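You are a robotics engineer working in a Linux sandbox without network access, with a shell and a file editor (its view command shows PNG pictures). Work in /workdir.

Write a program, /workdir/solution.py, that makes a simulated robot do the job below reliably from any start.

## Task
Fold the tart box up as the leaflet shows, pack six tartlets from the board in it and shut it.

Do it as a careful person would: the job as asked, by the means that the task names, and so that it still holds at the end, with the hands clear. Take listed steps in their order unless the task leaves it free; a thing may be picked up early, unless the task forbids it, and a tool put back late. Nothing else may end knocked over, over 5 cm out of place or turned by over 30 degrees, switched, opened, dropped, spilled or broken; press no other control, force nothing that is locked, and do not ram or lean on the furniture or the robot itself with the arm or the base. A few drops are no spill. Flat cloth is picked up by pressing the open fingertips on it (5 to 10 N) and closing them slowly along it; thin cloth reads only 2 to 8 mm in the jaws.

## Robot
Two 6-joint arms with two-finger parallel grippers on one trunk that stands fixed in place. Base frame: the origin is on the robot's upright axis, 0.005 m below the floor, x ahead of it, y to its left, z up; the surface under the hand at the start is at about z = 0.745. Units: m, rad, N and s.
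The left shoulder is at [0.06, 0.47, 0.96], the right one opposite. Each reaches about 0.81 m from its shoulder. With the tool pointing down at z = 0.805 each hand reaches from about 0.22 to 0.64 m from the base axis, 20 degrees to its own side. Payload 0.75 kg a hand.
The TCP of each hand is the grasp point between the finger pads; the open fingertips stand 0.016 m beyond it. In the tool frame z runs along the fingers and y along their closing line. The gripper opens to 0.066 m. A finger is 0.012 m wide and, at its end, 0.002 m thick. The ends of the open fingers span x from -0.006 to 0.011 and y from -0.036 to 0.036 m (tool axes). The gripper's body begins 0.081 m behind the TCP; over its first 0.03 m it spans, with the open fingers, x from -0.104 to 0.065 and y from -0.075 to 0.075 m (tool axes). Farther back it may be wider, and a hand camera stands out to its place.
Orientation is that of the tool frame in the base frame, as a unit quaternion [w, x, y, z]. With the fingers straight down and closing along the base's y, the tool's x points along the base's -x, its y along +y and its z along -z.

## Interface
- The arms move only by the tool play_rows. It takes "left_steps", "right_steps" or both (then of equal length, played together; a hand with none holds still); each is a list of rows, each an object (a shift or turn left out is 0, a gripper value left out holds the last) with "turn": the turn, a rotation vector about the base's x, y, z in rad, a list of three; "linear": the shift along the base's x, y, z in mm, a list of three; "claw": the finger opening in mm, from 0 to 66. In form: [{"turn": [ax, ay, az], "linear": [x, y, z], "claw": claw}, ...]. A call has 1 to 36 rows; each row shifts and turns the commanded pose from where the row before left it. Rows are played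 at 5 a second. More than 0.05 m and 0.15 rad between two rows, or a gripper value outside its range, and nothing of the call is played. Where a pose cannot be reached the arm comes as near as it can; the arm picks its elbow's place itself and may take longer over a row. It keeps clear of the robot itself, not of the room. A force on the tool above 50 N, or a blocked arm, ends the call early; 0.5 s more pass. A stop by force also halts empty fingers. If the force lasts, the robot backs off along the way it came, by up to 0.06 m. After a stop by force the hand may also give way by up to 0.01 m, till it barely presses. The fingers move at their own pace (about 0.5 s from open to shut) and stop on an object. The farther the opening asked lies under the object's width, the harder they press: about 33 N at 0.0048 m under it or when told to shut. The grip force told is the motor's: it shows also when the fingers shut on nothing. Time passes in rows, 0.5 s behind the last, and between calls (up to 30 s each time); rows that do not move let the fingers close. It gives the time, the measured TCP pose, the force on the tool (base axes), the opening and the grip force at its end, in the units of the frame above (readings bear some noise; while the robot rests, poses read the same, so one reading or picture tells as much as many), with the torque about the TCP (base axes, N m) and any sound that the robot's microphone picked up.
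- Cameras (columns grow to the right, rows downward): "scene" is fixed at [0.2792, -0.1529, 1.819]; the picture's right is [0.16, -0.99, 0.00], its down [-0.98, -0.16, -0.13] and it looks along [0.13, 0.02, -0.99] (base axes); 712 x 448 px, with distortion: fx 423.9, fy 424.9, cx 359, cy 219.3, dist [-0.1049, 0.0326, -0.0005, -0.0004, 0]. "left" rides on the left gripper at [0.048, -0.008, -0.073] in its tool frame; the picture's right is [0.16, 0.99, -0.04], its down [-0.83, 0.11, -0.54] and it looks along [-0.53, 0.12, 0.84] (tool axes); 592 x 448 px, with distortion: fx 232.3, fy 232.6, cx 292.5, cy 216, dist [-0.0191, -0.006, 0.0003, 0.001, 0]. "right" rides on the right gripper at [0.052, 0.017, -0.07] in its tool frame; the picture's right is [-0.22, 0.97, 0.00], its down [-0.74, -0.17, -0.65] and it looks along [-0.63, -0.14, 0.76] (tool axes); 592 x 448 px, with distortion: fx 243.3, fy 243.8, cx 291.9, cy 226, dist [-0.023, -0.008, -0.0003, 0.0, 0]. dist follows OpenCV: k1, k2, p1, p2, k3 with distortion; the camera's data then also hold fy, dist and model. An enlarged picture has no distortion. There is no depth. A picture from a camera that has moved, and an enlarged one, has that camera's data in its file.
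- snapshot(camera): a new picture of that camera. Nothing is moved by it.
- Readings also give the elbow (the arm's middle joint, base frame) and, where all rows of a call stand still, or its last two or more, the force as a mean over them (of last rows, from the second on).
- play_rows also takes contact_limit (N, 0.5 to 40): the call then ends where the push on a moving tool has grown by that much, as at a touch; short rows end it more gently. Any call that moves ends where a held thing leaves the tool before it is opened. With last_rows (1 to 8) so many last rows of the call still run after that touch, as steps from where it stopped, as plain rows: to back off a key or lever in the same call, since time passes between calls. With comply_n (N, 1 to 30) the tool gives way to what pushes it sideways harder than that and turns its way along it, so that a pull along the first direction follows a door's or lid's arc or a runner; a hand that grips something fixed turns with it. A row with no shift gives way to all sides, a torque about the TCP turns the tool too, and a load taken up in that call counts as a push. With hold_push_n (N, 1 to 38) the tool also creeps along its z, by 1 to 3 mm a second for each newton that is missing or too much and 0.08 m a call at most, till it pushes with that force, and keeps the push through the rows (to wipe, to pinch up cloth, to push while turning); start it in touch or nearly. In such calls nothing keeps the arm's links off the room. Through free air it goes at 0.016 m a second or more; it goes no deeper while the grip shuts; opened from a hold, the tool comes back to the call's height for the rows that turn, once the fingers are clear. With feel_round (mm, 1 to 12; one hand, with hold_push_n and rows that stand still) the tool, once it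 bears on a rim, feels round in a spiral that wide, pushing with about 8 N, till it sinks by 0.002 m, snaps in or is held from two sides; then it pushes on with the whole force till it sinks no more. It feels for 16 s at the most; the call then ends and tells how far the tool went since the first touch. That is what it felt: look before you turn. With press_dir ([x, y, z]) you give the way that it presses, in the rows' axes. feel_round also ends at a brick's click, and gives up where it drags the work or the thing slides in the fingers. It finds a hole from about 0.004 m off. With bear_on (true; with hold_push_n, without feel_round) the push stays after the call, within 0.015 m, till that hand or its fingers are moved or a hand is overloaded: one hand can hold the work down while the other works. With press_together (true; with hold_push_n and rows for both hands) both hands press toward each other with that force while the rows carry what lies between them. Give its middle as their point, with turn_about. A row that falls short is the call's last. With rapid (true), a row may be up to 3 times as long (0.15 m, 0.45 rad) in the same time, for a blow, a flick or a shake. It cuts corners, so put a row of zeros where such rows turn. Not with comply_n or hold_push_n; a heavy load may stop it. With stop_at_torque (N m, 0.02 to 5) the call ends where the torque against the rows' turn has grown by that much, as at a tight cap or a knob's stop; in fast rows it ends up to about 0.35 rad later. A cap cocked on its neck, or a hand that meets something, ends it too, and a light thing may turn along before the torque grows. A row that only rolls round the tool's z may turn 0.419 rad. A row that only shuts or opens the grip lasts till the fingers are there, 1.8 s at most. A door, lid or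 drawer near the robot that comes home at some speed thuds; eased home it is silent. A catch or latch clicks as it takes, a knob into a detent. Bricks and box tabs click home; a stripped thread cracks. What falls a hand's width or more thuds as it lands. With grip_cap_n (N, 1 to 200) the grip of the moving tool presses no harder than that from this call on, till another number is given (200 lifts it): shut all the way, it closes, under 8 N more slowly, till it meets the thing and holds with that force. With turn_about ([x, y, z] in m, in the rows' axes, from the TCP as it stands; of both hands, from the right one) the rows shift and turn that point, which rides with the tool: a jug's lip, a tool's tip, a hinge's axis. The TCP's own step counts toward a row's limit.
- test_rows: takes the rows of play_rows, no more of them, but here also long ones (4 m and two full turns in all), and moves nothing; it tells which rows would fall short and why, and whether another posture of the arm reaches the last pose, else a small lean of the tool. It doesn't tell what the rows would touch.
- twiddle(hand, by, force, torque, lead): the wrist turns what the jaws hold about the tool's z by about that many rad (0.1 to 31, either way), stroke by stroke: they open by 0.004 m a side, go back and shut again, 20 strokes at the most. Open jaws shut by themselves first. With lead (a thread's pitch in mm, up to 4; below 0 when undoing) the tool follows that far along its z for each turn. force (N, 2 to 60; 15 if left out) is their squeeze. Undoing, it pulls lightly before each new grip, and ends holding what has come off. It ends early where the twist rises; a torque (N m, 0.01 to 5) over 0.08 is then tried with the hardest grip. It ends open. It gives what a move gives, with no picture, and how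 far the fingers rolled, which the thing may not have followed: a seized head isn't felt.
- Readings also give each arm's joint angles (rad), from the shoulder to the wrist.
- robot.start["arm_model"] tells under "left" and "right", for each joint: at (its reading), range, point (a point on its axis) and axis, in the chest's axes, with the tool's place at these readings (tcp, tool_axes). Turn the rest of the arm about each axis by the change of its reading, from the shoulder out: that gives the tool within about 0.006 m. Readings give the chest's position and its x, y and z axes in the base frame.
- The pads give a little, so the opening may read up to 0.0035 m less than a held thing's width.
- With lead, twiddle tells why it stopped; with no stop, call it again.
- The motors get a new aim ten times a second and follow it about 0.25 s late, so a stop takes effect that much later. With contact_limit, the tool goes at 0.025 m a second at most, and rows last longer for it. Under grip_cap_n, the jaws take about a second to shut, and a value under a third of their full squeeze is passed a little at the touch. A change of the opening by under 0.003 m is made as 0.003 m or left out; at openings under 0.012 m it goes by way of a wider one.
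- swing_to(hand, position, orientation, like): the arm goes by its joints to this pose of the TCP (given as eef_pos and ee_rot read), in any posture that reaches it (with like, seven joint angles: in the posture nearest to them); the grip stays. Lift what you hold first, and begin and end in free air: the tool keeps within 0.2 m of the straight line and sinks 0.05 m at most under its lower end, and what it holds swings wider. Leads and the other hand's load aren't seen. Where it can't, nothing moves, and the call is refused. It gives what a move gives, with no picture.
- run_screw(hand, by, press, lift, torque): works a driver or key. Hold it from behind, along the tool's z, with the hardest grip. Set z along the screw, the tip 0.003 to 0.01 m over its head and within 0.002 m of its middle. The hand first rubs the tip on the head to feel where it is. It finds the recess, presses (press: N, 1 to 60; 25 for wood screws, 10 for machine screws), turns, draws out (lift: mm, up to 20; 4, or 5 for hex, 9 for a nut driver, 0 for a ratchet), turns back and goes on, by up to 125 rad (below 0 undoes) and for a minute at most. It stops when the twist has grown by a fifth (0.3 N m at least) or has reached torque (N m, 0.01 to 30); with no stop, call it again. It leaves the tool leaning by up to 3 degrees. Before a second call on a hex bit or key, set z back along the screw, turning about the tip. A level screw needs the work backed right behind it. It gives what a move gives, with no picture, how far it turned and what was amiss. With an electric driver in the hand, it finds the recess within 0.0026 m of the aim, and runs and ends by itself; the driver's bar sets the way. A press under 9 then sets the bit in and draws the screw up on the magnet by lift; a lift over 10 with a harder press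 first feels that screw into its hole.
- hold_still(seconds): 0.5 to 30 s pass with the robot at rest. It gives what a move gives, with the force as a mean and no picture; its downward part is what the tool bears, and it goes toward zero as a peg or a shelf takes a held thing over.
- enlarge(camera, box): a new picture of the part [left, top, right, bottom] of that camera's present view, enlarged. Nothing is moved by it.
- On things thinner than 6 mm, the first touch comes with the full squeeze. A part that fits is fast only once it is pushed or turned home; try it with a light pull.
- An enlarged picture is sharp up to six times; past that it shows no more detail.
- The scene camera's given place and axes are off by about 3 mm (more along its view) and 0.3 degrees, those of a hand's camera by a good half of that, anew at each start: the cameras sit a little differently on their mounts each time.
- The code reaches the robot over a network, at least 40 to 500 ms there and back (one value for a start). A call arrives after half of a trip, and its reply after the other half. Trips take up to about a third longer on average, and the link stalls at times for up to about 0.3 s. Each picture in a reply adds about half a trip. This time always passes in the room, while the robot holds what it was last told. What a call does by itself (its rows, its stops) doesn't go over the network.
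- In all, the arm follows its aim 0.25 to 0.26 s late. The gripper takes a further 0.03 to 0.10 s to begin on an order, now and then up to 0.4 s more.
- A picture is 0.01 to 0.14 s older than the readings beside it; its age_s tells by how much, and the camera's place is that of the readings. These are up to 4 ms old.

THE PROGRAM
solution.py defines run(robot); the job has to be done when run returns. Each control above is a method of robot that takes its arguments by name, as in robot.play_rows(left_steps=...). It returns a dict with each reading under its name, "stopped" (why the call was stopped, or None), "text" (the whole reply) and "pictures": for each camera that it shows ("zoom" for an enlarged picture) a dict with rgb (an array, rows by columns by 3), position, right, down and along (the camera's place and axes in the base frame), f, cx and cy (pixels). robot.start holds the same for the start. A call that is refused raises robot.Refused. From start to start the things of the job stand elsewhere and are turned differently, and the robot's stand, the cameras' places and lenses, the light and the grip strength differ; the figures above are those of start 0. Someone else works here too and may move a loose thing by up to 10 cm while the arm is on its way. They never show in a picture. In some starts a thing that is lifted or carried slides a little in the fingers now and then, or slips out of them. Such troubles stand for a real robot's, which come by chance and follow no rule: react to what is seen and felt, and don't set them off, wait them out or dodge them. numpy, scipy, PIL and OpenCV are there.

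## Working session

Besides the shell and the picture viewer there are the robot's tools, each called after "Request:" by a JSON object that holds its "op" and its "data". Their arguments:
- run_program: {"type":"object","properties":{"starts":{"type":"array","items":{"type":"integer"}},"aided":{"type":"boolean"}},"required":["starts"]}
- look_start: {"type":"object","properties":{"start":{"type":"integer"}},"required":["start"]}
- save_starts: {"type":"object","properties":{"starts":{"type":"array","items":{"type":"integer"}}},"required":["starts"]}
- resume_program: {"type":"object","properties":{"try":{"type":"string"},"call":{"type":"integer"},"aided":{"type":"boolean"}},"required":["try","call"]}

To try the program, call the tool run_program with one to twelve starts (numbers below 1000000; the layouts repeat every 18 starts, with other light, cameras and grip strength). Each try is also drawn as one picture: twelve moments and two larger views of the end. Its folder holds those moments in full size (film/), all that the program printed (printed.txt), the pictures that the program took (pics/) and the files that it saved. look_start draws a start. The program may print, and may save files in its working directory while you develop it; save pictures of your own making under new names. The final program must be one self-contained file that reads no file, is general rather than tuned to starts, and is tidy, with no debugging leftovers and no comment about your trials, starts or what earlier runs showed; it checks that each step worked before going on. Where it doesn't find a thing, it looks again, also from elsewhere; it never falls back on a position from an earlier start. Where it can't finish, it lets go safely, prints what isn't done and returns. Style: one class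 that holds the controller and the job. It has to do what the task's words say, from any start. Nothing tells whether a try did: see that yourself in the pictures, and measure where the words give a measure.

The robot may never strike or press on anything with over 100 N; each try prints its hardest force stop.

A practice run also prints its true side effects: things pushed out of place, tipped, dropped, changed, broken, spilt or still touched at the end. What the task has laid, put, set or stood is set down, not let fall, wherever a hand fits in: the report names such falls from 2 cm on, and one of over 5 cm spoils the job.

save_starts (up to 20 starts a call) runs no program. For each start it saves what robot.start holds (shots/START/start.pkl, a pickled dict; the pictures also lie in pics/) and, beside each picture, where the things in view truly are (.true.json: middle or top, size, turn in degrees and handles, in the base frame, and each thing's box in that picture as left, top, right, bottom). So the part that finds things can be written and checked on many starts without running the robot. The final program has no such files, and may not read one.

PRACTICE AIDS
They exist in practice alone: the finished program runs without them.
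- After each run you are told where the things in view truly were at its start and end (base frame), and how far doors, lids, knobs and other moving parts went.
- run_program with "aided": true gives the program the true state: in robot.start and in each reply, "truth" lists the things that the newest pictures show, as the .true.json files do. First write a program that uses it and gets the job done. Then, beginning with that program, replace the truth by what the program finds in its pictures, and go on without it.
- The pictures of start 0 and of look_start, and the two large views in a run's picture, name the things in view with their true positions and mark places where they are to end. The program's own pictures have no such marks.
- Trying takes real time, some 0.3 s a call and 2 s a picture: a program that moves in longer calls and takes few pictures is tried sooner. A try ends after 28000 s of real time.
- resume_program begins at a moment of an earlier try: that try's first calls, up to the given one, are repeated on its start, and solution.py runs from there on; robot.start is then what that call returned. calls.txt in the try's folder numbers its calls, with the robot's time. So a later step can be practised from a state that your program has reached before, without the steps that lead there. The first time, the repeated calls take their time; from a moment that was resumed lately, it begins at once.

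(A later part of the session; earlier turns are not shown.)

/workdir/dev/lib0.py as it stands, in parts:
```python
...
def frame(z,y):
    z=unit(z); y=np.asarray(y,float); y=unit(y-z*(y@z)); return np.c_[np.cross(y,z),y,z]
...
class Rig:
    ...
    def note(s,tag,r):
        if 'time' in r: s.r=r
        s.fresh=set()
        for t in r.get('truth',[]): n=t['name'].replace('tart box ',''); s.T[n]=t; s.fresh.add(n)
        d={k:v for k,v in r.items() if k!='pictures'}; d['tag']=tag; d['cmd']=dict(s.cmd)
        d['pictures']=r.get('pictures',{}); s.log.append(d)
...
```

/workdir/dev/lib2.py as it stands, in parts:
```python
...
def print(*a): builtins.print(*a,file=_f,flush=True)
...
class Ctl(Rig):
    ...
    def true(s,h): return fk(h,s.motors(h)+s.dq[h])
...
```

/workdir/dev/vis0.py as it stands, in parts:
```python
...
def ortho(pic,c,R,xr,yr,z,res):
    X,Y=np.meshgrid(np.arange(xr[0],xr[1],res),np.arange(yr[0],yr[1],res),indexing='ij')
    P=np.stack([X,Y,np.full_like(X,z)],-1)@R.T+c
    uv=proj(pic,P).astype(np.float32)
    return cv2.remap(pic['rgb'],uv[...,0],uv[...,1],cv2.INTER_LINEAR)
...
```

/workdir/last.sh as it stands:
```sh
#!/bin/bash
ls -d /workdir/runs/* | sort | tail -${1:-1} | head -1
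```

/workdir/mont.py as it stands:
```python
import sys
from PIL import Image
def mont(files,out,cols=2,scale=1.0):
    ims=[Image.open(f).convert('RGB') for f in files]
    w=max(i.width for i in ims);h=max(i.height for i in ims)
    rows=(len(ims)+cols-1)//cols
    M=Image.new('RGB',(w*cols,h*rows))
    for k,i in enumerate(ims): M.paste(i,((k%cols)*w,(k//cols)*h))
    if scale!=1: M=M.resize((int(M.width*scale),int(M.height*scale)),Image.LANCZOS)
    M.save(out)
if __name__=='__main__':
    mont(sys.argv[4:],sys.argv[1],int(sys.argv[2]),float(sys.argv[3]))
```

```bash
cd /workdir && cat $(./last.sh)/out.txt
```

```text
5 press: L(79.0 0.8 1.8) B(146.8 1.1 -0.6) F(5.9 -4.6 35.1) g65.9/0 box[ 6 -5  1] y17 t0 
6 pinch: L(79.0 0.7 2.1) B(144.0 1.1 -0.0) F(9.7 -6.5 26.9) g63.0/10 
7 roll: L(79.1 0.4 2.3) B(129.6 0.5 12.5) F(1.5 -1.3 31.9) g49.6/0 
8 rel: L(79.9 0.7 6.2) B(147.8 1.2 6.2) F(-5.3 5.1 2.1) g65.9/0 
10 press: L(79.8 -0.3 1.8) B(147.6 -0.1 -0.7) F(5.7 -4.2 34.4) g65.9/1 
11 pinch: L(79.4 -0.3 2.4) B(143.8 0.0 0.0) F(10.9 -8.3 23.8) g62.4/10 
12 roll: L(79.3 -0.3 2.5) B(141.1 0.1 15.3) F(10.9 -7.4 25.1) g61.1/10 box[ 5 -5  1] y17 t0 rs=19
13 roll: L(79.1 -0.8 2.8) B(130.8 -0.4 32.9) F(10.9 -6.3 23.5) g57.9/9 rs=43.2
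14 rel: L(79.5 -0.3 10.2) B(147.4 -0.5 9.7) F(-5.8 4.4 1.8) g65.9/0 rs=16.3
16 press: L(79.3 -0.6 2.0) B(146.8 -0.5 -0.5) F(-2.0 3.9 31.5) g65.6/0 box[ 6 -5  1] y17 t0 rs=16.3
17 pinch: L(79.4 -0.7 2.3) B(141.6 -0.5 -0.2) F(6.9 -5.0 28.8) g60.2/10 rs=16.8
18 roll: L(79.0 -0.8 2.8) B(136.1 -0.7 17.6) F(11.3 -7.4 21.9) g57.0/10 rs=40.7
19 roll: L(78.6 -1.2 2.8) B(124.2 -1.2 31.4) F(11.3 -6.7 20.6) g51.8/8 rs=64.8
20 rel: L(81.1 0.9 9.4) B(148.7 0.9 10.0) F(-5.3 4.8 1.7) g65.6/0 box[ 4 -4  1] y17 t0 rs=29.6
22 press: L(78.1 -1.0 2.2) B(145.1 -0.5 2.1) F(6.2 -4.1 28.8) g65.0/0 box[ 6 -5  1] y17 t0 rs=29.6
23 bend58: L(78.0 -0.8 2.3) B(124.2 -0.5 2.0) F(11.4 -7.6 20.9) g44.2/2 rs=51.7
24 bend92: L(75.1 -0.2 2.7) B(107.6 0.1 14.6) F(10.6 -7.3 19.4) g32.6/0 box[ 3 -4  1] y18 t0 rs=86.5
25 bend124: L(74.4 -0.9 2.8) B(88.5 -1.0 14.5) F(8.4 -2.6 26.5) g16.3/0 rs=123.1
26 rel: L(78.7 1.5 11.1) B(146.6 1.5 11.2) F(-4.6 4.6 1.2) g65.9/0 box[-8 -3  1] y16 t0 rs=64.4
28 press: L(56.2 1.3 2.4) B(123.8 1.7 1.7) F(-1.9 3.3 30.4) g65.6/0 box[ 6 -5  1] y16 t0 rs=64.4
29 bend97: L(55.8 0.9 2.9) B(101.1 1.5 23.2) F(9.1 -6.6 20.7) g47.7/0 rs=97.4
30 bend132: L(56.0 0.6 2.8) B(78.8 0.4 21.9) F(7.3 -3.8 26.1) g27.8/0 rs=134
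31 bend167: L(60.6 1.9 4.7) B(71.8 1.8 14.4) F(7.5 -4.0 27.5) g12.8/10 box[-2 -4  1] y16 t0 rfe=-18.7 rs=145.1 rbe=-19
32 rel: L(57.6 0.5 11.2) B(125.5 0.9 11.5) F(-4.4 3.8 1.5) g65.9/0 box[-16  -3   1] y15 t0 rfe=-5.8 rs=78.4 rbe=-5.9
33 up: L(57.8 -0.4 101.1) B(125.7 0.2 101.2) F(1.3 -1.1 -3.4) g65.9/0 rfe=-5.8 rs=78.4 rbe=-5.9
  !! ["left hand out of reach, approached as far as the arm can: row 4 (row 4: the arm would meet the robot's body; short by 0.011 m and 0.017 rad)"]
37 press: L(-80.0 -1.2 3.4) B(-147.8 -1.0 1.3) F(-0.6 4.2 10.3) g65.9/0 box[ 6 -5  1] y15 t0 rs=78.4
ABORT
```

```bash
cd /workdir
python3 - <<'E'
import json
t=json.load(open('shots/11/pics/000_scene.true.json'))
for x in (t if isinstance(t,list) else t.get('things',t)): print(str(x)[:230])
E
python3 mont.py /tmp/m.png 3 0.75 $(for i in 4 6 9 11 16 17 12 14 5; do echo shots/$i/pics/000_scene.png; done)
```

```text
{'name': 'tart box', 'centre': [0.281, 0.369, 0.748], 'size': [0.193, 0.173, 0.003], 'yaw': 6.0, 'tilt': 0, 'foot_top_z': [0.747, 0.75], 'box': [188, 219, 274, 283]}
{'name': 'tartlet', 'centre': [0.422, 0.06, 0.77], 'size': [0.05, 0.05, 0.022], 'yaw': 175.0, 'tilt': 0, 'foot_top_z': [0.759, 0.78], 'box': [361, 197, 382, 218]}
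{'name': 'tart box inside', 'top': [0.281, 0.371, 0.75], 'size': [0.166, 0.136], 'yaw': 6.0}
{'name': 'tartlet', 'centre': [0.357, 0.06, 0.77], 'size': [0.05, 0.05, 0.022], 'yaw': -124.0, 'tilt': 0, 'foot_top_z': [0.759, 0.78], 'box': [358, 220, 380, 241]}
{'name': 'tartlet', 'centre': [0.434, -0.024, 0.77], 'size': [0.05, 0.05, 0.022], 'yaw': -164.0, 'tilt': 0, 'foot_top_z': [0.759, 0.78], 'box': [398, 195, 419, 216]}
{'name': 'tartlet', 'centre': [0.526, -0.032, 0.77], 'size': [0.05, 0.05, 0.022], 'yaw': 154.0, 'tilt': 0, 'foot_top_z': [0.759, 0.78], 'box': [403, 168, 423, 186]}
{'name': 'tartlet', 'centre': [0.492, 0.055, 0.77], 'size': [0.05, 0.05, 0.022], 'yaw': -32.0, 'tilt': 0, 'foot_top_z': [0.759, 0.78], 'box': [366, 176, 387, 194]}
{'name': 'tartlet', 'centre': [0.365, -0.023, 0.77], 'size': [0.05, 0.05, 0.022], 'yaw': -73.0, 'tilt': 0, 'foot_top_z': [0.759, 0.78], 'box': [396, 219, 418, 240]}
{'name': 'box leaflet', 'centre': [0.6, 0.385, 0.88], 'size': [0.42, 0.193, 0.265], 'yaw': -87.0, 'tilt': 0, 'foot_top_z': [0.747, 1.012], 'box': [155, 54, 339, 183]}
{'name': 'board', 'centre': [0.432, 0.008, 0.753], 'size': [0.17, 0.25, 0.012], 'yaw': -88.0, 'tilt': 0, 'foot_top_z': [0.747, 0.759], 'box': [355, 169, 433, 256]}
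{'name': 'tart box right side', 'centre': [0.4, 0.381, 0.748], 'moves': 'turns', 'axis': [0.1, -0.99, 0.0], 'pivot': [0.377, 0.379, 0.748], 'now': 0.0, 'shut_open': [90.0, 0.0], 'box': [204, 203, 275, 221]}
{'name': 'tart box right back ear', 'centre': [0.389, 0.491, 0.748], 'handles': [[0.383, 0.51, 0.748]], 'moves': 'turns', 'axis': [0.99, 0.1, 0.0], 'pivot': [0.393, 0.464, 0.748], 'now': 0.0, 'shut_open': [90.0, 0.0], 'box': [183,
{'name': 'tart box right front ear', 'centre': [0.411, 0.27, 0.748], 'handles': [[0.409, 0.247, 0.748]], 'moves': 'turns', 'axis': [-0.99, -0.1, 0.0], 'pivot': [0.409, 0.299, 0.748], 'now': -0.0, 'shut_open': [90.0, 0.0], 'box': [
{'name': 'tart box back wall', 'centre': [0.27, 0.479, 0.748], 'moves': 'turns', 'axis': [0.99, 0.1, 0.0], 'pivot': [0.272, 0.456, 0.748], 'now': -0.0, 'shut_open': [90.0, 0.0], 'box': [168, 221, 203, 277]}
{'name': 'tart box right lid wing', 'centre': [0.368, 0.598, 0.748], 'handles': [[0.38, 0.61, 0.748]], 'moves': 'turns', 'axis': [0.1, -0.99, 0.0], 'pivot': [0.351, 0.593, 0.748], 'now': 0.0, 'shut_open': [90.0, 0.0], 'box': [124,
{'name': 'tart box front wall', 'centre': [0.292, 0.26, 0.748], 'moves': 'turns', 'axis': [-0.99, -0.1, 0.0], 'pivot': [0.289, 0.283, 0.748], 'now': -0.0, 'shut_open': [90.0, 0.0], 'box': [264, 218, 294, 285]}
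```

View /tmp/m.png

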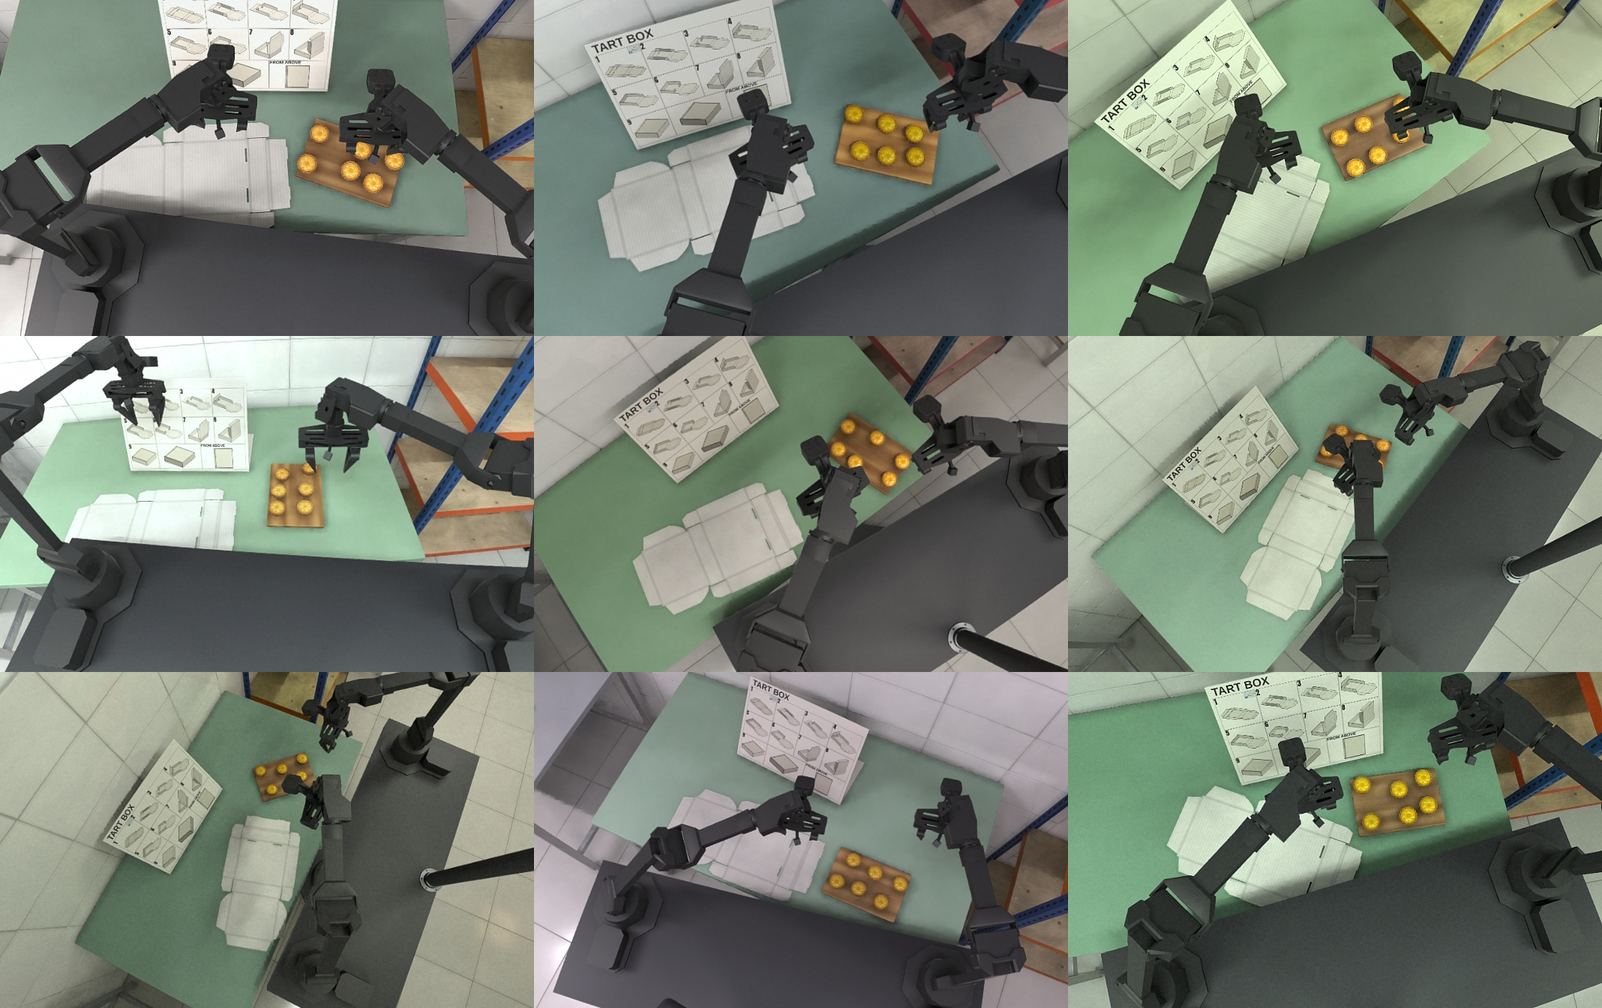

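```bash
cd /workdir && cat > dev/plan_plot.py <<'E'
import json,pickle,sys,numpy as np,cv2
sys.path.insert(0,'dev')
from vis0 import *
ims=[]
for i in range(18):
    st=pickle.load(open(f'shots/{i}/start.pkl','rb')); T=json.load(open(f'shots/{i}/pics/000_scene.true.json')); T=T if isinstance(T,list) else T['things']
    z=[t for t in T if t['name']=='tart box'][0]['foot_top_z'][0]; res=.004
    o=ortho(st['pictures']['scene'],np.zeros(3),np.eye(3),(0,.9),(-.55,.95),z,res)[::-1,::-1].copy()
    px=lambda x,y:(int((.95-y)/res),int((.9-x)/res))
    for sy,c in((.47,(255,0,0)),(-.47,(0,0,255))):
        for r in(.6,.74): cv2.circle(o,px(.06,sy),int(r/res),c,1)
    cv2.line(o,px(.18,-.55),px(.18,.6),(255,255,0),1); cv2.putText(o,str(i),(5,20),0,.7,(255,0,255),2)
    ims.append(o)
    b=[t for t in T if t['name']=='board']
    if b:
        b=b[0]; a=np.radians(b['yaw']); R=np.array([[np.cos(a),-np.sin(a)],[np.sin(a),np.cos(a)]])
        P=np.array([[1,1],[1,-1],[-1,-1],[-1,1]])*[.085,.125]@R.T+b['centre'][:2]; P=P[np.argsort(-P[:,1])][:2]; print(i,P.round(2).tolist())
cv2.imwrite('/tmp/m.png',np.vstack([np.hstack((ims+[ims[0]*0]*2)[k*4:k*4+4]) for k in range(5)])[...,::-1])
E
rm -f /tmp/m.png; python3 dev/plan_plot.py
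```

```text
0 [[0.32, -0.2], [0.57, -0.22]]
1 [[0.27, -0.13], [0.52, -0.16]]
2 [[0.37, -0.16], [0.6, -0.25]]
3 [[0.29, -0.16], [0.54, -0.17]]
4 [[0.33, 0.05], [0.49, 0.01]]
5 [[0.29, -0.1], [0.46, -0.12]]
6 [[0.41, 0.05], [0.54, -0.06]]
7 [[0.55, -0.08], [0.31, -0.16]]
8 [[0.39, -0.08], [0.23, -0.13]]
9 [[0.5, 0.06], [0.33, 0.05]]
10 [[0.43, -0.04], [0.28, -0.11]]
11 [[0.55, 0.1], [0.3, 0.09]]
12 [[0.51, -0.03], [0.63, -0.15]]
14 [[0.26, -0.08], [0.43, -0.11]]
16 [[0.49, 0.06], [0.26, -0.04]]
17 [[0.56, 0.06], [0.33, -0.02]]
```

View /tmp/m.png

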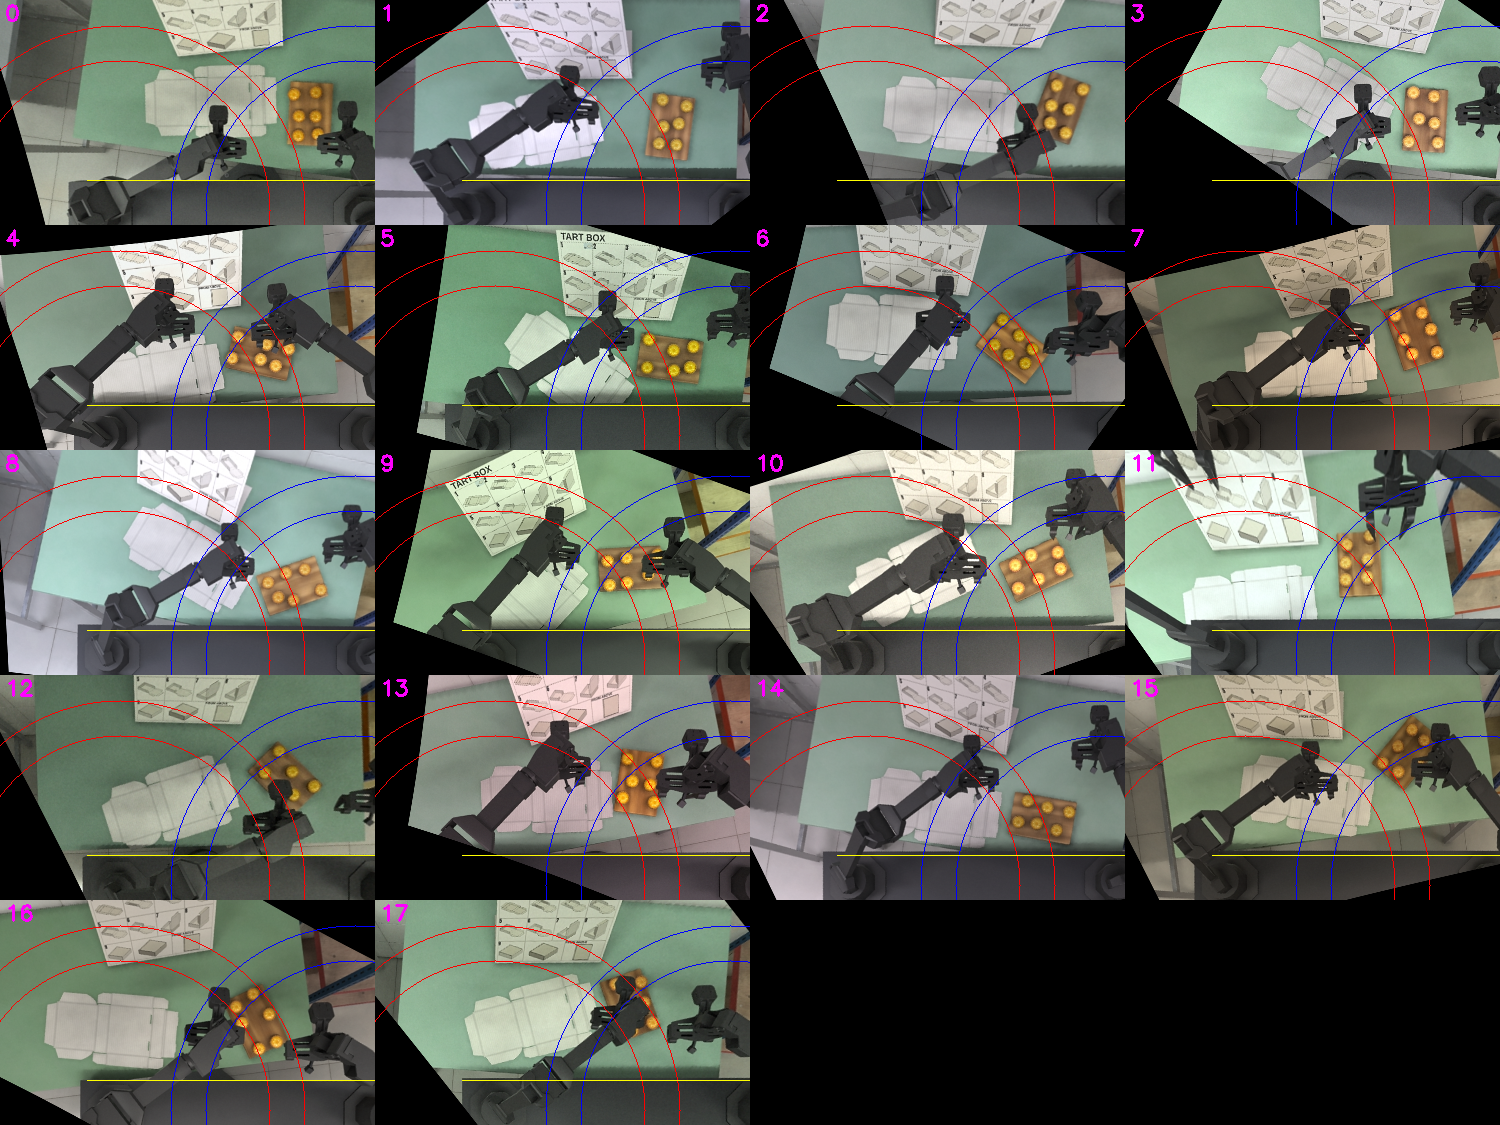

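```bash
cd /workdir && python3 - <<'E'
import pickle,numpy as np,cv2
ims=[]
for i in (1,3,7,11,12,14,15,6):
    p=pickle.load(open(f'shots/{i}/start.pkl','rb'))['pictures']['left']; im=p['rgb']; f=im.astype(np.float32)+8
    c=np.log(f[...,1]/f[...,0]); ims.append(np.hstack([im,np.repeat(np.clip(80+c*300,0,255)[...,None],3,2).astype(np.uint8)]))
print({k:v for k,v in p.items() if k!='rgb'})
o=np.vstack([np.hstack(ims[k*2:k*2+2]) for k in range(4)]); cv2.imwrite('/tmp/m.png',cv2.resize(o,None,fx=.65,fy=.65,interpolation=cv2.INTER_AREA)[...,::-1])
E
```

```text
{'position': array([0.3441, 0.1975, 1.0408]), 'right': array([-0.1798,  0.9828,  0.0418]), 'down': array([0.8034, 0.1221, 0.5828]), 'along': array([ 0.5677,  0.1384, -0.8116]), 'f': 196.7, 'cx': 290.1, 'cy': 220.2, 'fy': 196.5, 'dist': array([-0.0336,  0.0237,  0.0006,  0.0006,  0.    ]), 'model': 'radial', 'age_s': 0.042}
```

View /tmp/m.png

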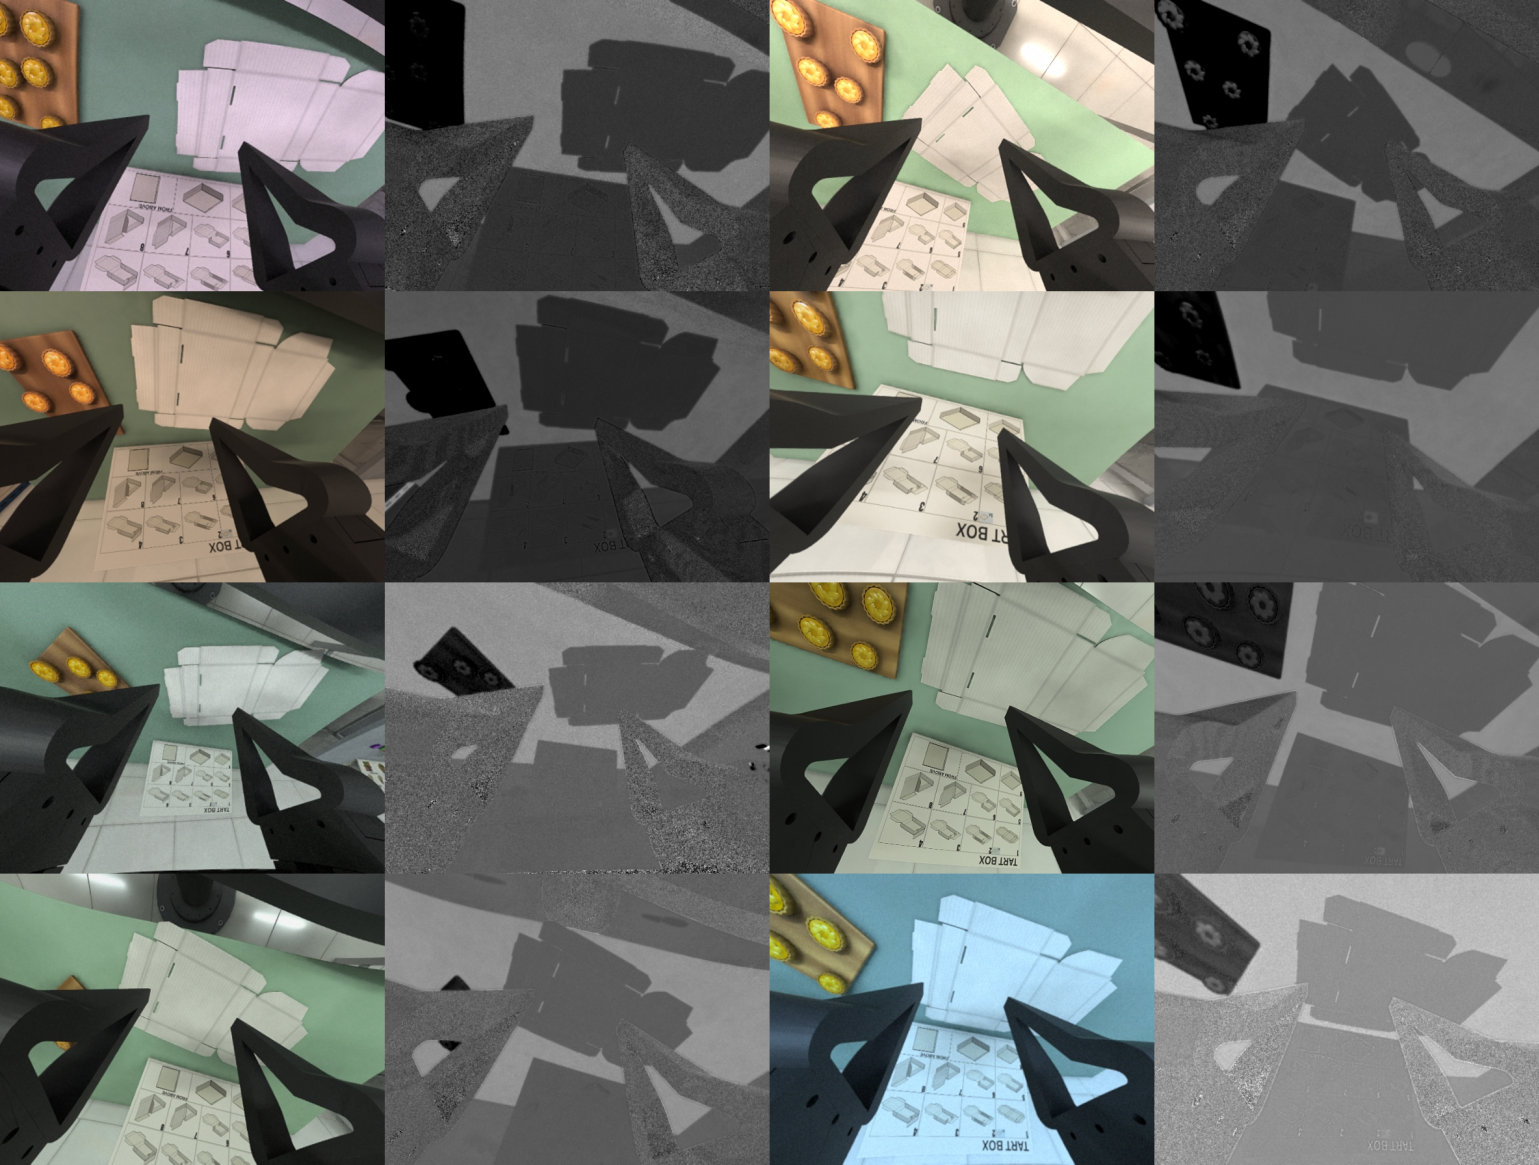

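```bash
mkdir -p /workdir/src && cd /workdir && cat > src/a_head.py <<'E'
"""Fold the tart box, pack six tartlets in it and shut it."""
import cv2
import numpy as np
from scipy.spatial.transform import Rotation


def vec(*values):
    return np.array(values, float)


def unit(v):
    v = np.asarray(v, float)
    return v / (np.linalg.norm(v, axis=-1, keepdims=True) + 1e-12)


def sin(degrees):
    return np.sin(np.radians(degrees))


def cos(degrees):
    return np.cos(np.radians(degrees))


def bearing(v):
    return np.degrees(np.arctan2(v[1], v[0]))


def turn(rotation_vector):
    return Rotation.from_rotvec(rotation_vector).as_matrix()


def about(axis, degrees):
    return turn(np.radians(degrees) * np.asarray(axis, float))


def rotvec(matrix):
    return Rotation.from_matrix(matrix).as_rotvec()


def tool_axes(along, closing):
    """The tool's orientation from the way its fingers point and the line they close on."""
    z = unit(along)
    y = unit(closing - z * (closing @ z))
    return np.c_[np.cross(y, z), y, z]


X, Y, Z = np.eye(3)
HANDS = ("left", "right")

# The arms. All lengths in this program are in mm.
SHOULDER = {"left": vec(60, 470, 960), "right": vec(60, -470, 960)}
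JOINT_SIGN = {"left": vec(-1, 1, 1, -1, 1, -1), "right": np.ones(6)}
UPPER_ARM, FOREARM, HAND, ELBOW_CRANK = 305.85, 300.0, 199.8, 0.196
JOINT_LOW = vec(-3.054, -1.815, 0.035, -3.054, -1.83, -3.054)
JOINT_HIGH = vec(3.054, 1.22, 3.106, 3.054, 2.199, 3.054)
JOINT_STICTION = vec(3.8, 12.5, 8.5, 3, 2.5, 5) / 1000          # rad
JOINT_STIFFNESS = vec(90, 235, 220, 70, 130, 25) * 1000         # N mm / rad


def forward(hand, q):
    """The TCP's place and axes, and the Jacobian of its place and turn."""
    swivel = turn(Z * q[0])
    elbow = SHOULDER[hand] + swivel @ turn(Y * (q[1] + ELBOW_CRANK)) @ Z * UPPER_ARM
    forearm = swivel @ turn(Y * (q[1] + q[2])) @ turn(Z * q[3])
    wrist = elbow + forearm[:, 2] * FOREARM
    axes = forearm @ turn(Y * q[4]) @ turn(Z * q[5])
    tcp = wrist + axes[:, 2] * HAND
    spins = np.array([Z, swivel[:, 1], swivel[:, 1], forearm[:, 2], forearm[:, 1], axes[:, 2]])
    pivots = np.array([SHOULDER[hand], SHOULDER[hand], elbow, wrist, wrist, wrist])
    return tcp, axes, spins, pivots


def inverse(hand, tcp, axes):
    """The joint angles for a TCP pose, or None beyond the arm's length."""
    wrist = tcp - axes[:, 2] * HAND - SHOULDER[hand]
    c = (wrist @ wrist - UPPER_ARM ** 2 - FOREARM ** 2) / (2 * UPPER_ARM * FOREARM)
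    if abs(c) > 1:
        return None
    bend = np.arccos(c)
    swivel = np.arctan2(wrist[1], wrist[0])
    lift = np.arctan2(np.hypot(*wrist[:2]), wrist[2]) - np.arctan2(FOREARM * np.sin(bend), UPPER_ARM + FOREARM * c)
    m = (turn(Z * swivel) @ turn(Y * (lift + bend))).T @ axes
    return vec(swivel, lift - ELBOW_CRANK, bend + ELBOW_CRANK, np.arctan2(m[1, 2], m[0, 2]),
               np.arccos(np.clip(m[2, 2], -1, 1)), np.arctan2(m[2, 1], -m[2, 0]))


# The blank, laid flat: x runs across it, y from the front wall to the lid, and the origin is under the
# middle of the base. Each panel: its parent, the way out over its crease, the crease's distance, its corners.
CARD = 3.2


def strip(near_half, near, far_half, far):
    return [(-near_half, near), (near_half, near), (far_half, far), (-far_half, far)]


PANELS = {
    "base": (None, Y, 0, strip(96.5, -86.5, 96.5, 86.5)),
    "front wall": ("base", -Y, 86.5, strip(98.1, -86.5, 98.1, -133.5)),
    "wall top": ("front wall", -Y, 133.5, strip(93.8, -133.5, 93.5, -140.5)),
    "inner wall": ("wall top", -Y, 140.5, strip(93.5, -140.5, 90.8, -185.3)),
    "back wall": ("base", Y, 86.5, strip(96.6, 86.5, 96.6, 134.3)),
    "lid": ("back wall", Y, 134.3, strip(92.7, 134.3, 92.7, 297)),
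    "lid flap": ("lid", Y, 297, strip(87.6, 297, 75.3, 336)),
}
SIDES = {-1: "left", 1: "right"}
for _sign, _side in SIDES.items():
    for _name, _parent, _out, _crease, _corners in (
            ("side", "base", X * _sign, 96.5, [(96.5, -83.5), (143.7, -83.5), (143.7, 83.5), (96.5, 83.5)]),
            ("front ear", _side + " side", -Y, 83.3, [(100.3, -83.3), (100.3, -143), (131.4, -143), (141.7, -123.2), (141.7, -83.3)]),
            ("back ear", _side + " side", Y, 83.3, [(100.3, 83.3), (100.3, 138), (131.5, 138), (141.7, 117.8), (141.7, 83.3)]),
            ("tab", "inner wall", -Y, 185.3, [(35.5, -185.3), (38, -188.3), (68.5, -188.3), (71, -185.3)]),
            ("lid wing", "lid", X * _sign, 92.7, [(92.7, 138), (107, 146.7), (115, 155), (123.3, 167.5), (131.3, 183.5),
                                                 (131.3, 275), (92.7, 290.5)])):
        PANELS[_side + " " + _name] = (_parent, _out, _crease, [(x * _sign, y) for x, y in _corners])
CREASES = [name for name in PANELS if name != "base" and not name.endswith("tab")]


def panel_frames(angles):
    """For each panel, the turn and shift that take it from the flat blank to the box with these crease angles."""
    frames = {"base": (np.eye(3), np.zeros(3))}
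    for name, (parent, out, crease, _) in list(PANELS.items())[1:]:
        axes, shift = frames[parent]
        if angles.get(name):
            fold, pivot = about(vec(out[1], -out[0], 0), angles[name]), out * crease + Z * CARD / 2
            axes, shift = axes @ fold, shift + axes @ (pivot - fold @ pivot)
        frames[name] = axes, shift
    return frames


def panel_edges(corners):
    """Start, end and outward normal of each edge of a convex panel, halfway through the card."""
    start = np.c_[corners, np.full(len(corners), CARD / 2)]
    end = np.roll(start, -1, 0)
    out = unit(np.cross(end - start, Z))
    return start, end, out * np.sign(((start - start.mean(0)) * out).sum(1))[:, None]


def rim_points(spacing=4.0):
    """Points along all panels' edges: panel number, place and outward normal."""
    found = []
    for number, panel in enumerate(PANELS.values()):
        for a, b, out in zip(*panel_edges(panel[3])):
            count = int(np.linalg.norm(b - a) / spacing) - 1
            found += [(number, a + (b - a) * (k + 1) / (count + 1), out) for k in range(count)]
    return [np.array(column) for column in zip(*found)]


RIM_PANEL, RIM_POINT, RIM_OUT = rim_points()
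E
cat > src/b_vis.py <<'E'


def project(picture, points):
    """Pixels of points given in the camera's own axes."""
    depth = np.maximum(points[..., 2], 1)
    x, y = points[..., 0] / depth, points[..., 1] / depth
    k = picture.get("dist", np.zeros(5))
    r2 = np.minimum(x * x + y * y, 4)
    radial = 1 + r2 * (k[0] + r2 * (k[1] + r2 * k[4]))
    x, y = (x * radial + 2 * k[2] * x * y + k[3] * (r2 + 2 * x * x),
            y * radial + 2 * k[3] * x * y + k[2] * (r2 + 2 * y * y))
    return np.stack([picture["cx"] + picture["f"] * x, picture["cy"] + picture.get("fy", picture["f"]) * y], -1)


def sample(image, pixels):
    pixels = pixels.astype(np.float32)
    return cv2.remap(image, pixels[..., 0], pixels[..., 1], cv2.INTER_LINEAR)


def greenness(colours):
    return np.log((colours[..., 1] + 8) / (colours[..., 0] + 8))


def place_points(frames, panel, points):
    axes, shifts = (np.array(column) for column in zip(*frames.values()))
    return np.einsum("nij,nj->ni", axes[panel], points) + shifts[panel]


def meets_box(frames, eye, rays):
    """Which of the rays from the eye (box frame) meet the box."""
    hit = np.zeros(len(rays), bool)
    for name, (axes, shift) in frames.items():
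        start, _, out = panel_edges(PANELS[name][3])
        origin, ways = (eye - shift) @ axes, rays @ axes
        for level in (0, CARD / 2, CARD):
            at = origin + ways * ((level - origin[2]) / (ways[:, 2] + 1e-9))[:, None]
            hit |= (at @ out.T - (start * out).sum(1) < 0.2).all(1)
    return hit


def match_outline(picture, eye, axes, angles, reach):
    """Look, within `reach` pixels of the box's expected outline, for where card borders on table.

    eye and axes are the camera's, in the box frame. Returns the outline's points (panel, flat place), the pixels and
    normals found for them, and how many points that should have shown were missed.
    """
    frames = panel_frames(angles)
    turned = np.array([frame[0] for frame in frames.values()])[RIM_PANEL]
    middle = place_points(frames, RIM_PANEL, RIM_POINT)
    out = np.einsum("nij,nj->ni", turned, RIM_OUT)
    across = unit(np.cross(middle - eye, np.cross(out, turned[:, :, 2])))
    across *= np.sign((across * out).sum(1))[:, None]
    flat = RIM_POINT + Z * CARD / 2 * np.sign((across * turned[:, :, 2]).sum(1))[:, None]
    rays = place_points(frames, RIM_PANEL, flat) - eye
    far = np.linalg.norm(rays, axis=1)[:, None]
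    pixel = project(picture, rays @ axes)
    height, width = picture["rgb"].shape[:2]
    keep = (rays @ axes[:, 2] > 0.5 * far[:, 0]) & (pixel > 4).all(1) & (pixel < (width - 5, height - 5)).all(1)
    for step in (2, 5):
        keep[keep] = ~meets_box(frames, eye, (rays + across * far * step / picture["f"])[keep])
    if keep.sum() < 5:
        return None
    tangent = unit(project(picture, (rays + np.cross(out, turned[:, :, 2])) @ axes) - pixel)
    normal = np.c_[tangent[:, 1], -tangent[:, 0]]
    normal *= np.sign(((project(picture, (rays + across) @ axes) - pixel) * normal).sum(1))[:, None]
    pixel, normal = pixel[keep], normal[keep]

    steps = np.arange(-reach - 4, reach + 4.1, 0.5)
    colours = sample(picture["smooth"], pixel[:, None] + normal[:, None] * steps[:, None])
    band = cv2.blur(colours, (5, 1))
    inner, outer = band[:, 2:-14], band[:, 14:-2]
    level = np.percentile(colours[..., 1], 90)
    rise = greenness(outer) - greenness(inner)
    valid = (rise > 0.07) & (inner[..., 1] > 0.42 * level) & (inner[..., 0] > 0.8 * outer[..., 0]) & (outer[..., 1] > 0.25 * level)
    if valid.any():
        valid &= greenness(inner) > np.median(greenness(inner)[valid]) - 0.13
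    white = cv2.GaussianBlur(colours[..., 0] - EDGE_MIX * colours[..., 1], (5, 1), 1)
    fall = (white[:, 6:-10] - white[:, 10:-6]) / (inner[..., 1] + 20)
    best = np.clip((fall * valid).argmax(1), 1, fall.shape[1] - 2)
    rows = np.arange(len(best))
    a, b, c = fall[rows, best - 1], fall[rows, best], fall[rows, best + 1]
    found = valid[rows, best] & (b >= np.maximum(a, c)) & (b > 0.02)
    offset = steps[best + 8] + 0.25 * (a - c) / np.minimum(a - 2 * b + c, -1e-9)
    missed = ~found & (colours[:, len(steps) // 2 - 8:len(steps) // 2 + 9, 1].min(1) > 0.42 * level)
    return dict(panel=RIM_PANEL[keep][found], flat=flat[keep][found], normal=normal[found],
                pixel=(pixel + normal * offset[:, None])[found], missed=RIM_PANEL[keep][missed])


def outline_errors(picture, eye, axes, angles, match):
    points = place_points(panel_frames(angles), match["panel"], match["flat"])
    return ((project(picture, (points - eye) @ axes) - match["pixel"]) * match["normal"]).sum(1)


def fit_outline(pictures, model, start, spread, reaches, prior=None):
    """Adjust parameters till the box's outline fits the pictures.

    model(parameters, picture) gives the camera's place and axes in the box frame, and the crease angles. `spread` is
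    how far each parameter may be from `prior`. Returns the parameters, their spread afterwards, and for each panel the
    number of outline points that fit and that don't.
    """
    x = np.array(start, float)
    prior = x.copy() if prior is None else prior
    normal_matrix = np.eye(len(x))
    for reach in reaches:
        matches = [(picture, match_outline(picture, *model(x, picture), reach)) for picture in pictures]
        matches = [(picture, match) for picture, match in matches if match]

        def errors(p):
            return np.concatenate([[]] + [outline_errors(picture, *model(p, picture), match) for picture, match in matches])

        error = errors(x)
        slope = np.array([(errors(x + step * 1e-3) - error) * 1e3 for step in np.diag(spread)]).T
        for scale in (reach, reach / 2, reach / 3, reach / 4):
            weight = 1 / (1 + (error / scale) ** 2) ** 2 / max(1, reach / 4) ** 2
            normal_matrix = slope.T @ (slope * weight[:, None]) + np.eye(len(x))
            change = -np.linalg.solve(normal_matrix, slope.T @ (weight * error) + (x - prior) / spread)
            x, error = x + change * spread, error + slope @ change
    panel, missed = (np.concatenate([[]] + [match[key] for _, match in matches]).astype(int) for key in ("panel", "missed"))
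    close = abs(errors(x)) < 1.5
    fit_outline.last = matches, errors(x)  # DEV
    good, bad = (np.bincount(p, minlength=len(PANELS)) for p in (panel[close], np.r_[panel[~close], missed]))
    return x, spread * np.sqrt(np.diag(np.linalg.inv(normal_matrix))), good, bad


EDGE_MIX = 0.5
E
python3 - <<'E'
import pickle,numpy as np
L=pickle.load(open([__import__('glob').glob('/workdir/runs/014*/log.pkl')][0][0],'rb'))
print(len(L)); print([(i,d['tag'],list(d['pictures'])) for i,d in enumerate(L)][:90])
print({k:v for k,v in L[0].items() if k not in('pictures','text','truth','cmd','arm_model')})
print(L[0]['arm_model'])
E
```

```text
156
[(0, 'start', ['scene', 'right', 'left']), (1, 'swing', []), (2, 'swing', []), (3, '', ['scene']), (4, '', ['zoom']), (5, 'swing', []), (6, 'swing', []), (7, 'view', []), (8, '', ['left']), (9, 'up', []), (10, 'swing', []), (11, 'view', []), (12, '', ['left']), (13, 'up', []), (14, 'swing', []), (15, 'view', []), (16, '', ['left']), (17, 'up', []), (18, 'swing', []), (19, 'view', []), (20, '', ['left']), (21, 'up', []), (22, 'swing', []), (23, 'view', []), (24, '', ['left']), (25, 'up', []), (26, 'swing', []), (27, 'view', []), (28, '', ['left']), (29, 'up', []), (30, 'swing', []), (31, 'view', []), (32, '', ['left']), (33, 'up', []), (34, 'swing', []), (35, 'view', []), (36, '', ['left']), (37, 'up', []), (38, 'swing', []), (39, 'view', []), (40, '', ['left']), (41, 'up', []), (42, 'swing', []), (43, 'view', []), (44, '', ['left']), (45, 'up', []), (46, 'swing', []), (47, 'view', []), (48, '', ['left']), (49, 'up', []), (50, 'swing', []), (51, 'view', []), (52, '', ['left']), (53, 'up', []), (54, 'swing', []), (55, 'view', []), (56, '', ['left']), (57, 'up', []), (58, 'swing', []), (59, 'view', []), (60, '', ['left']), (61, 'up', []), (62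, 'swing', []), (63, 'view', []), (64, '', ['left']), (65, 'up', []), (66, 'swing', []), (67, 'view', []), (68, '', ['left']), (69, 'up', []), (70, 'swing', []), (71, 'view', []), (72, '', ['left']), (73, 'up', []), (74, 'swing', []), (75, 'view', []), (76, '', ['left']), (77, 'up', []), (78, 'swing', []), (79, 'view', []), (80, '', ['left']), (81, 'up', []), (82, 'swing', []), (83, 'view', []), (84, '', ['left']), (85, 'up', []), (86, 'swing', []), (87, 'view', []), (88, '', ['left']), (89, 'up', [])]
{'stopped': None, 'time': 0.0, 'left_eef_pos': [0.2858, 0.039, 1.0347], 'left_ee_rot': [-0.005, 0.004, 1.0, 0.01], 'left_contact_force': [0.6, -0.3, -1.0], 'left_torque': [0.0, -0.03, -0.03], 'left_finger_gap': 0.0659, 'left_grip_force': 0.0, 'left_joint angles': [1.087, 0.49, 0.0, 0.955, 0.002, 1.719, 1.08], 'left_elbow': [0.1499, 0.298, 1.197], 'right_eef_pos': [0.3456, -0.2345, 1.0168], 'right_ee_rot': [-0.007, -0.002, 1.0, -0.008], 'right_contact_force': [-0.1, 0.5, 0.7], 'right_torque': [0.02, -0.01, -0.01], 'right_finger_gap': 0.0659, 'right_grip_force': 0.1, 'right_joint angles': [0.691, 0.058, 0.0, 1.644, -0.003, 1.459, 0.688], 'right_elbow': [0.1192, -0.421, 1.2561], 'chest position': [0.0001, -0.0, 0.9601], 'chest axes': [[1.0, 0.0, 0.0], [0.0, 1.0, 0.0], [0.0, 0.0, 1.0]], 'tag': 'start'}
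{'left': {'at': [1.08751, 0.48991, 0.0, 0.95522, 0.00105, 1.71985, 1.08036], 'range': [[-3.05433, 3.05433], [-1.81514, 1.22173], [0.0, 0.0], [0.03491, 3.10669], [-3.05433, 3.05433], [-1.8326, 2.19911], [-3.05433, 3.05433]], 'point': [[0.06, 0.47, -0.048], [0.06, 0.47, 0.0], [0.06, 0.47, 0.0], [0.15, 0.2985, 0.2367], [0.2422, 0.1228, 0.2618], [0.2883, 0.0349, 0.2743], [0.2871, 0.037, 0.1696]], 'axis': [[0.0, 0.0, -1.0], [0.8855, 0.4647, 0.0], [0.0, 0.0, 0.0], [0.8855, 0.4647, 0.0], [-0.461, 0.8785, -0.1254], [0.8855, 0.4645, -0.0011], [0.0118, -0.0202, 0.9997]], 'slides': [False, False, False, False, False, False, False], 'tcp': [0.286, 0.039, 0.0746], 'tool_axes': [[-0.9999, 0.0064, 0.0112], [0.0066, 0.9998, 0.0201], [-0.011, 0.0202, -0.9997]]}, 'right': {'at': [0.69098, 0.05829, 0.0, 1.64427, -0.00314, 1.45979, 0.68731], 'range': [[-3.05433, 3.05433], [-1.81514, 1.22173], [0.0, 0.0], [0.03491, 3.10669], [-3.05433, 3.05433], [-1.8326, 2.19911], [-3.05433, 3.05433]], 'point': [[0.06, -0.47, -0.0481], [0.06, -0.47, 0.0], [0.06, -0.47, 0.0], [0.1193, -0.421, 0.296], [0.2721, -0.2946, 0.2698], [0.3485, -0.2315, 0.2566], [0.347, -0.2331, 0.1519]], 'axis': [[0.0, 0.0, 1.0], [-0.6373, 0.7706, 0.0], [0.0, 0.0, 0.0], [-0.6373, 0.7706, 0.0], [0.764, 0.6318, -0.1314], [-0.6376, 0.7704, -0.0031], [-0.014, -0.0157, -0.9998]], 'slides': [False, False, False, False, False, False, False], 'tcp': [0.3457, -0.2346, 0.0569], 'tool_axes': [[-0.9999, -0.0032, 0.0133], [-0.0034, 0.9999, -0.0156], [-0.0132, -0.0157, -0.9998]]}}
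```

```bash
cd /workdir && sed -n '/^def exp/,$p' runs/014*/solution.py | head -30; cat > dev/t_cal.py <<'E'
import pickle,glob,time
exec(open('src/a_head.py').read()+open('src/b_vis.py').read())
np.set_printoptions(suppress=True,linewidth=200,precision=2)
L=pickle.load(open(glob.glob('runs/014*/log.pkl')[0],'rb'))
pics={'left':[],'right':[]}
for d in L:
    if 'time' in d: r=d
    for h in HANDS:
        if h in d['pictures']:
            p=dict(d['pictures'][h]); q=r[h+'_ee_rot']; R=Rotation.from_quat(q[1:]+q[:1]).as_matrix(); t=np.array(r[h+'_eef_pos'])*1000
            p['q']=inverse(h,t,R); p['mount']=((p['position']*1000-t)@R,R.T@np.c_[p['right'],p['down'],p['along']]); p['smooth']=cv2.GaussianBlur(p['rgb'].astype(np.float32),(0,0),.7); pics[h].append(p)
c=vec(401,203,747); B=about(Z,17)
def model(x,p,h='left'):
    t,R=forward(h,p['q']+np.radians(x[:6]))[:2]
    return (t+x[6:9]+R@(p['mount'][0]+x[9:12])-c)@B,B.T@R@turn(np.radians(x[12:]))@p['mount'][1],{}
S=vec(*[2.5]*6,6,6,6,1.5,1.5,1.5,.2,.2,.2)
P=pics['left']; print(len(P))
for EDGE_MIX in (0,.5,.9):
    t=time.time(); x,sd,g,b=fit_outline(P,model,np.zeros(15),S,(30,20,12,6,3,3))
    e=fit_outline.last[1]; print(EDGE_MIX,x,g.sum(),b.sum(),np.median(e),np.median(abs(e)),time.time()-t)
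print(sd)
E
python3 dev/t_cal.py
```

```text
def exp(g):
    rs=np.random.RandomState(1); W=g.W
    g.dq={h:np.zeros(6) for h in SH}
    g.swing('left',A(.3,.7,1.0),DOWN); g.swing('right',A(.35,-.4,.95),DOWN)
    pic=g.snap('scene'); P=np.c_[OUT,0*OUT[:,0]]@g.R.T+g.c; uv=proj(pic,P); g.zoom('scene',np.r_[uv.min(0)-5,uv.max(0)+5])
    g.swing('left',A(.35,.25,.95),DOWN)
    for k in range(36):
        while True:
            tip=A(rs.uniform(-90,110),rs.uniform(-120,280),rs.uniform(50,110)); R=rot([rs.uniform(-.7,.5),rs.uniform(-.7,.7),0])@rz(rs.uniform(-3.1,3.1))@DOWN
            w=W(tip,R,66); q=ik('left',w['p']-w['R']@w['off'],w['R'])
            if q is None or q[4]<.35 or q[4]>2 or abs(q[5])>2.8 or q[2]<.6: continue
            al=R@A(-.6,.15,.78); cam=tip+R@A(50,-15,-90); hit=cam-al*cam[2]/al[2]
            if al[2]<-.5 and abs(hit[0])<130 and -150<hit[1]<300: break
        g.swing('left',w['p']-w['R']@w['off']+A(0,0,.07),w['R']); g.mv('view',left=[w,w]); g.snap('left')
        g.mv('up',left=[W(tip+A(0,0,70),R,66)],v=.035,quiet=True)
    for R in (DOWN,rz(np.pi/2)@DOWN,ry(-.6)@rz(np.pi/2)@DOWN):
      for y in (.1,.3):
        g.swing('left',A(.35,y,.95),R)
        for z in (.76,.82,.88):
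            r=g.robot.test_rows(left_steps=[{'linear':[0,0,(z-.95)*1000]}]+[{'linear':[-6,0,0]}]*35)
            print(y,z,r['text'][:200])
37
0 [-1.39  0.33 -0.23  3.64  2.6  -0.17  9.39 -0.13  0.72  0.5   0.01  1.75  0.06 -0.01 -0.01] 5555 534 0.01443634005402845 0.23427548628661785 2.5036871433258057
0.5 [-1.39  0.33 -0.23  3.64  2.6  -0.17  9.4  -0.13  0.73  0.49  0.01  1.76  0.06 -0.01 -0.01] 5556 537 0.011710695044349484 0.23660373772252533 2.3186047077178955
0.9 [-1.4   0.33 -0.22  3.64  2.58 -0.18  9.48 -0.14  0.79  0.44  0.    1.81  0.05 -0.   -0.01] 5569 525 -0.01074673135533043 0.26430824025974964 2.343756914138794
[0.01 0.03 0.02 0.01 0.02 0.2  0.11 0.09 0.16 0.09 0.18 0.09 0.01 0.01 0.2 ]
```

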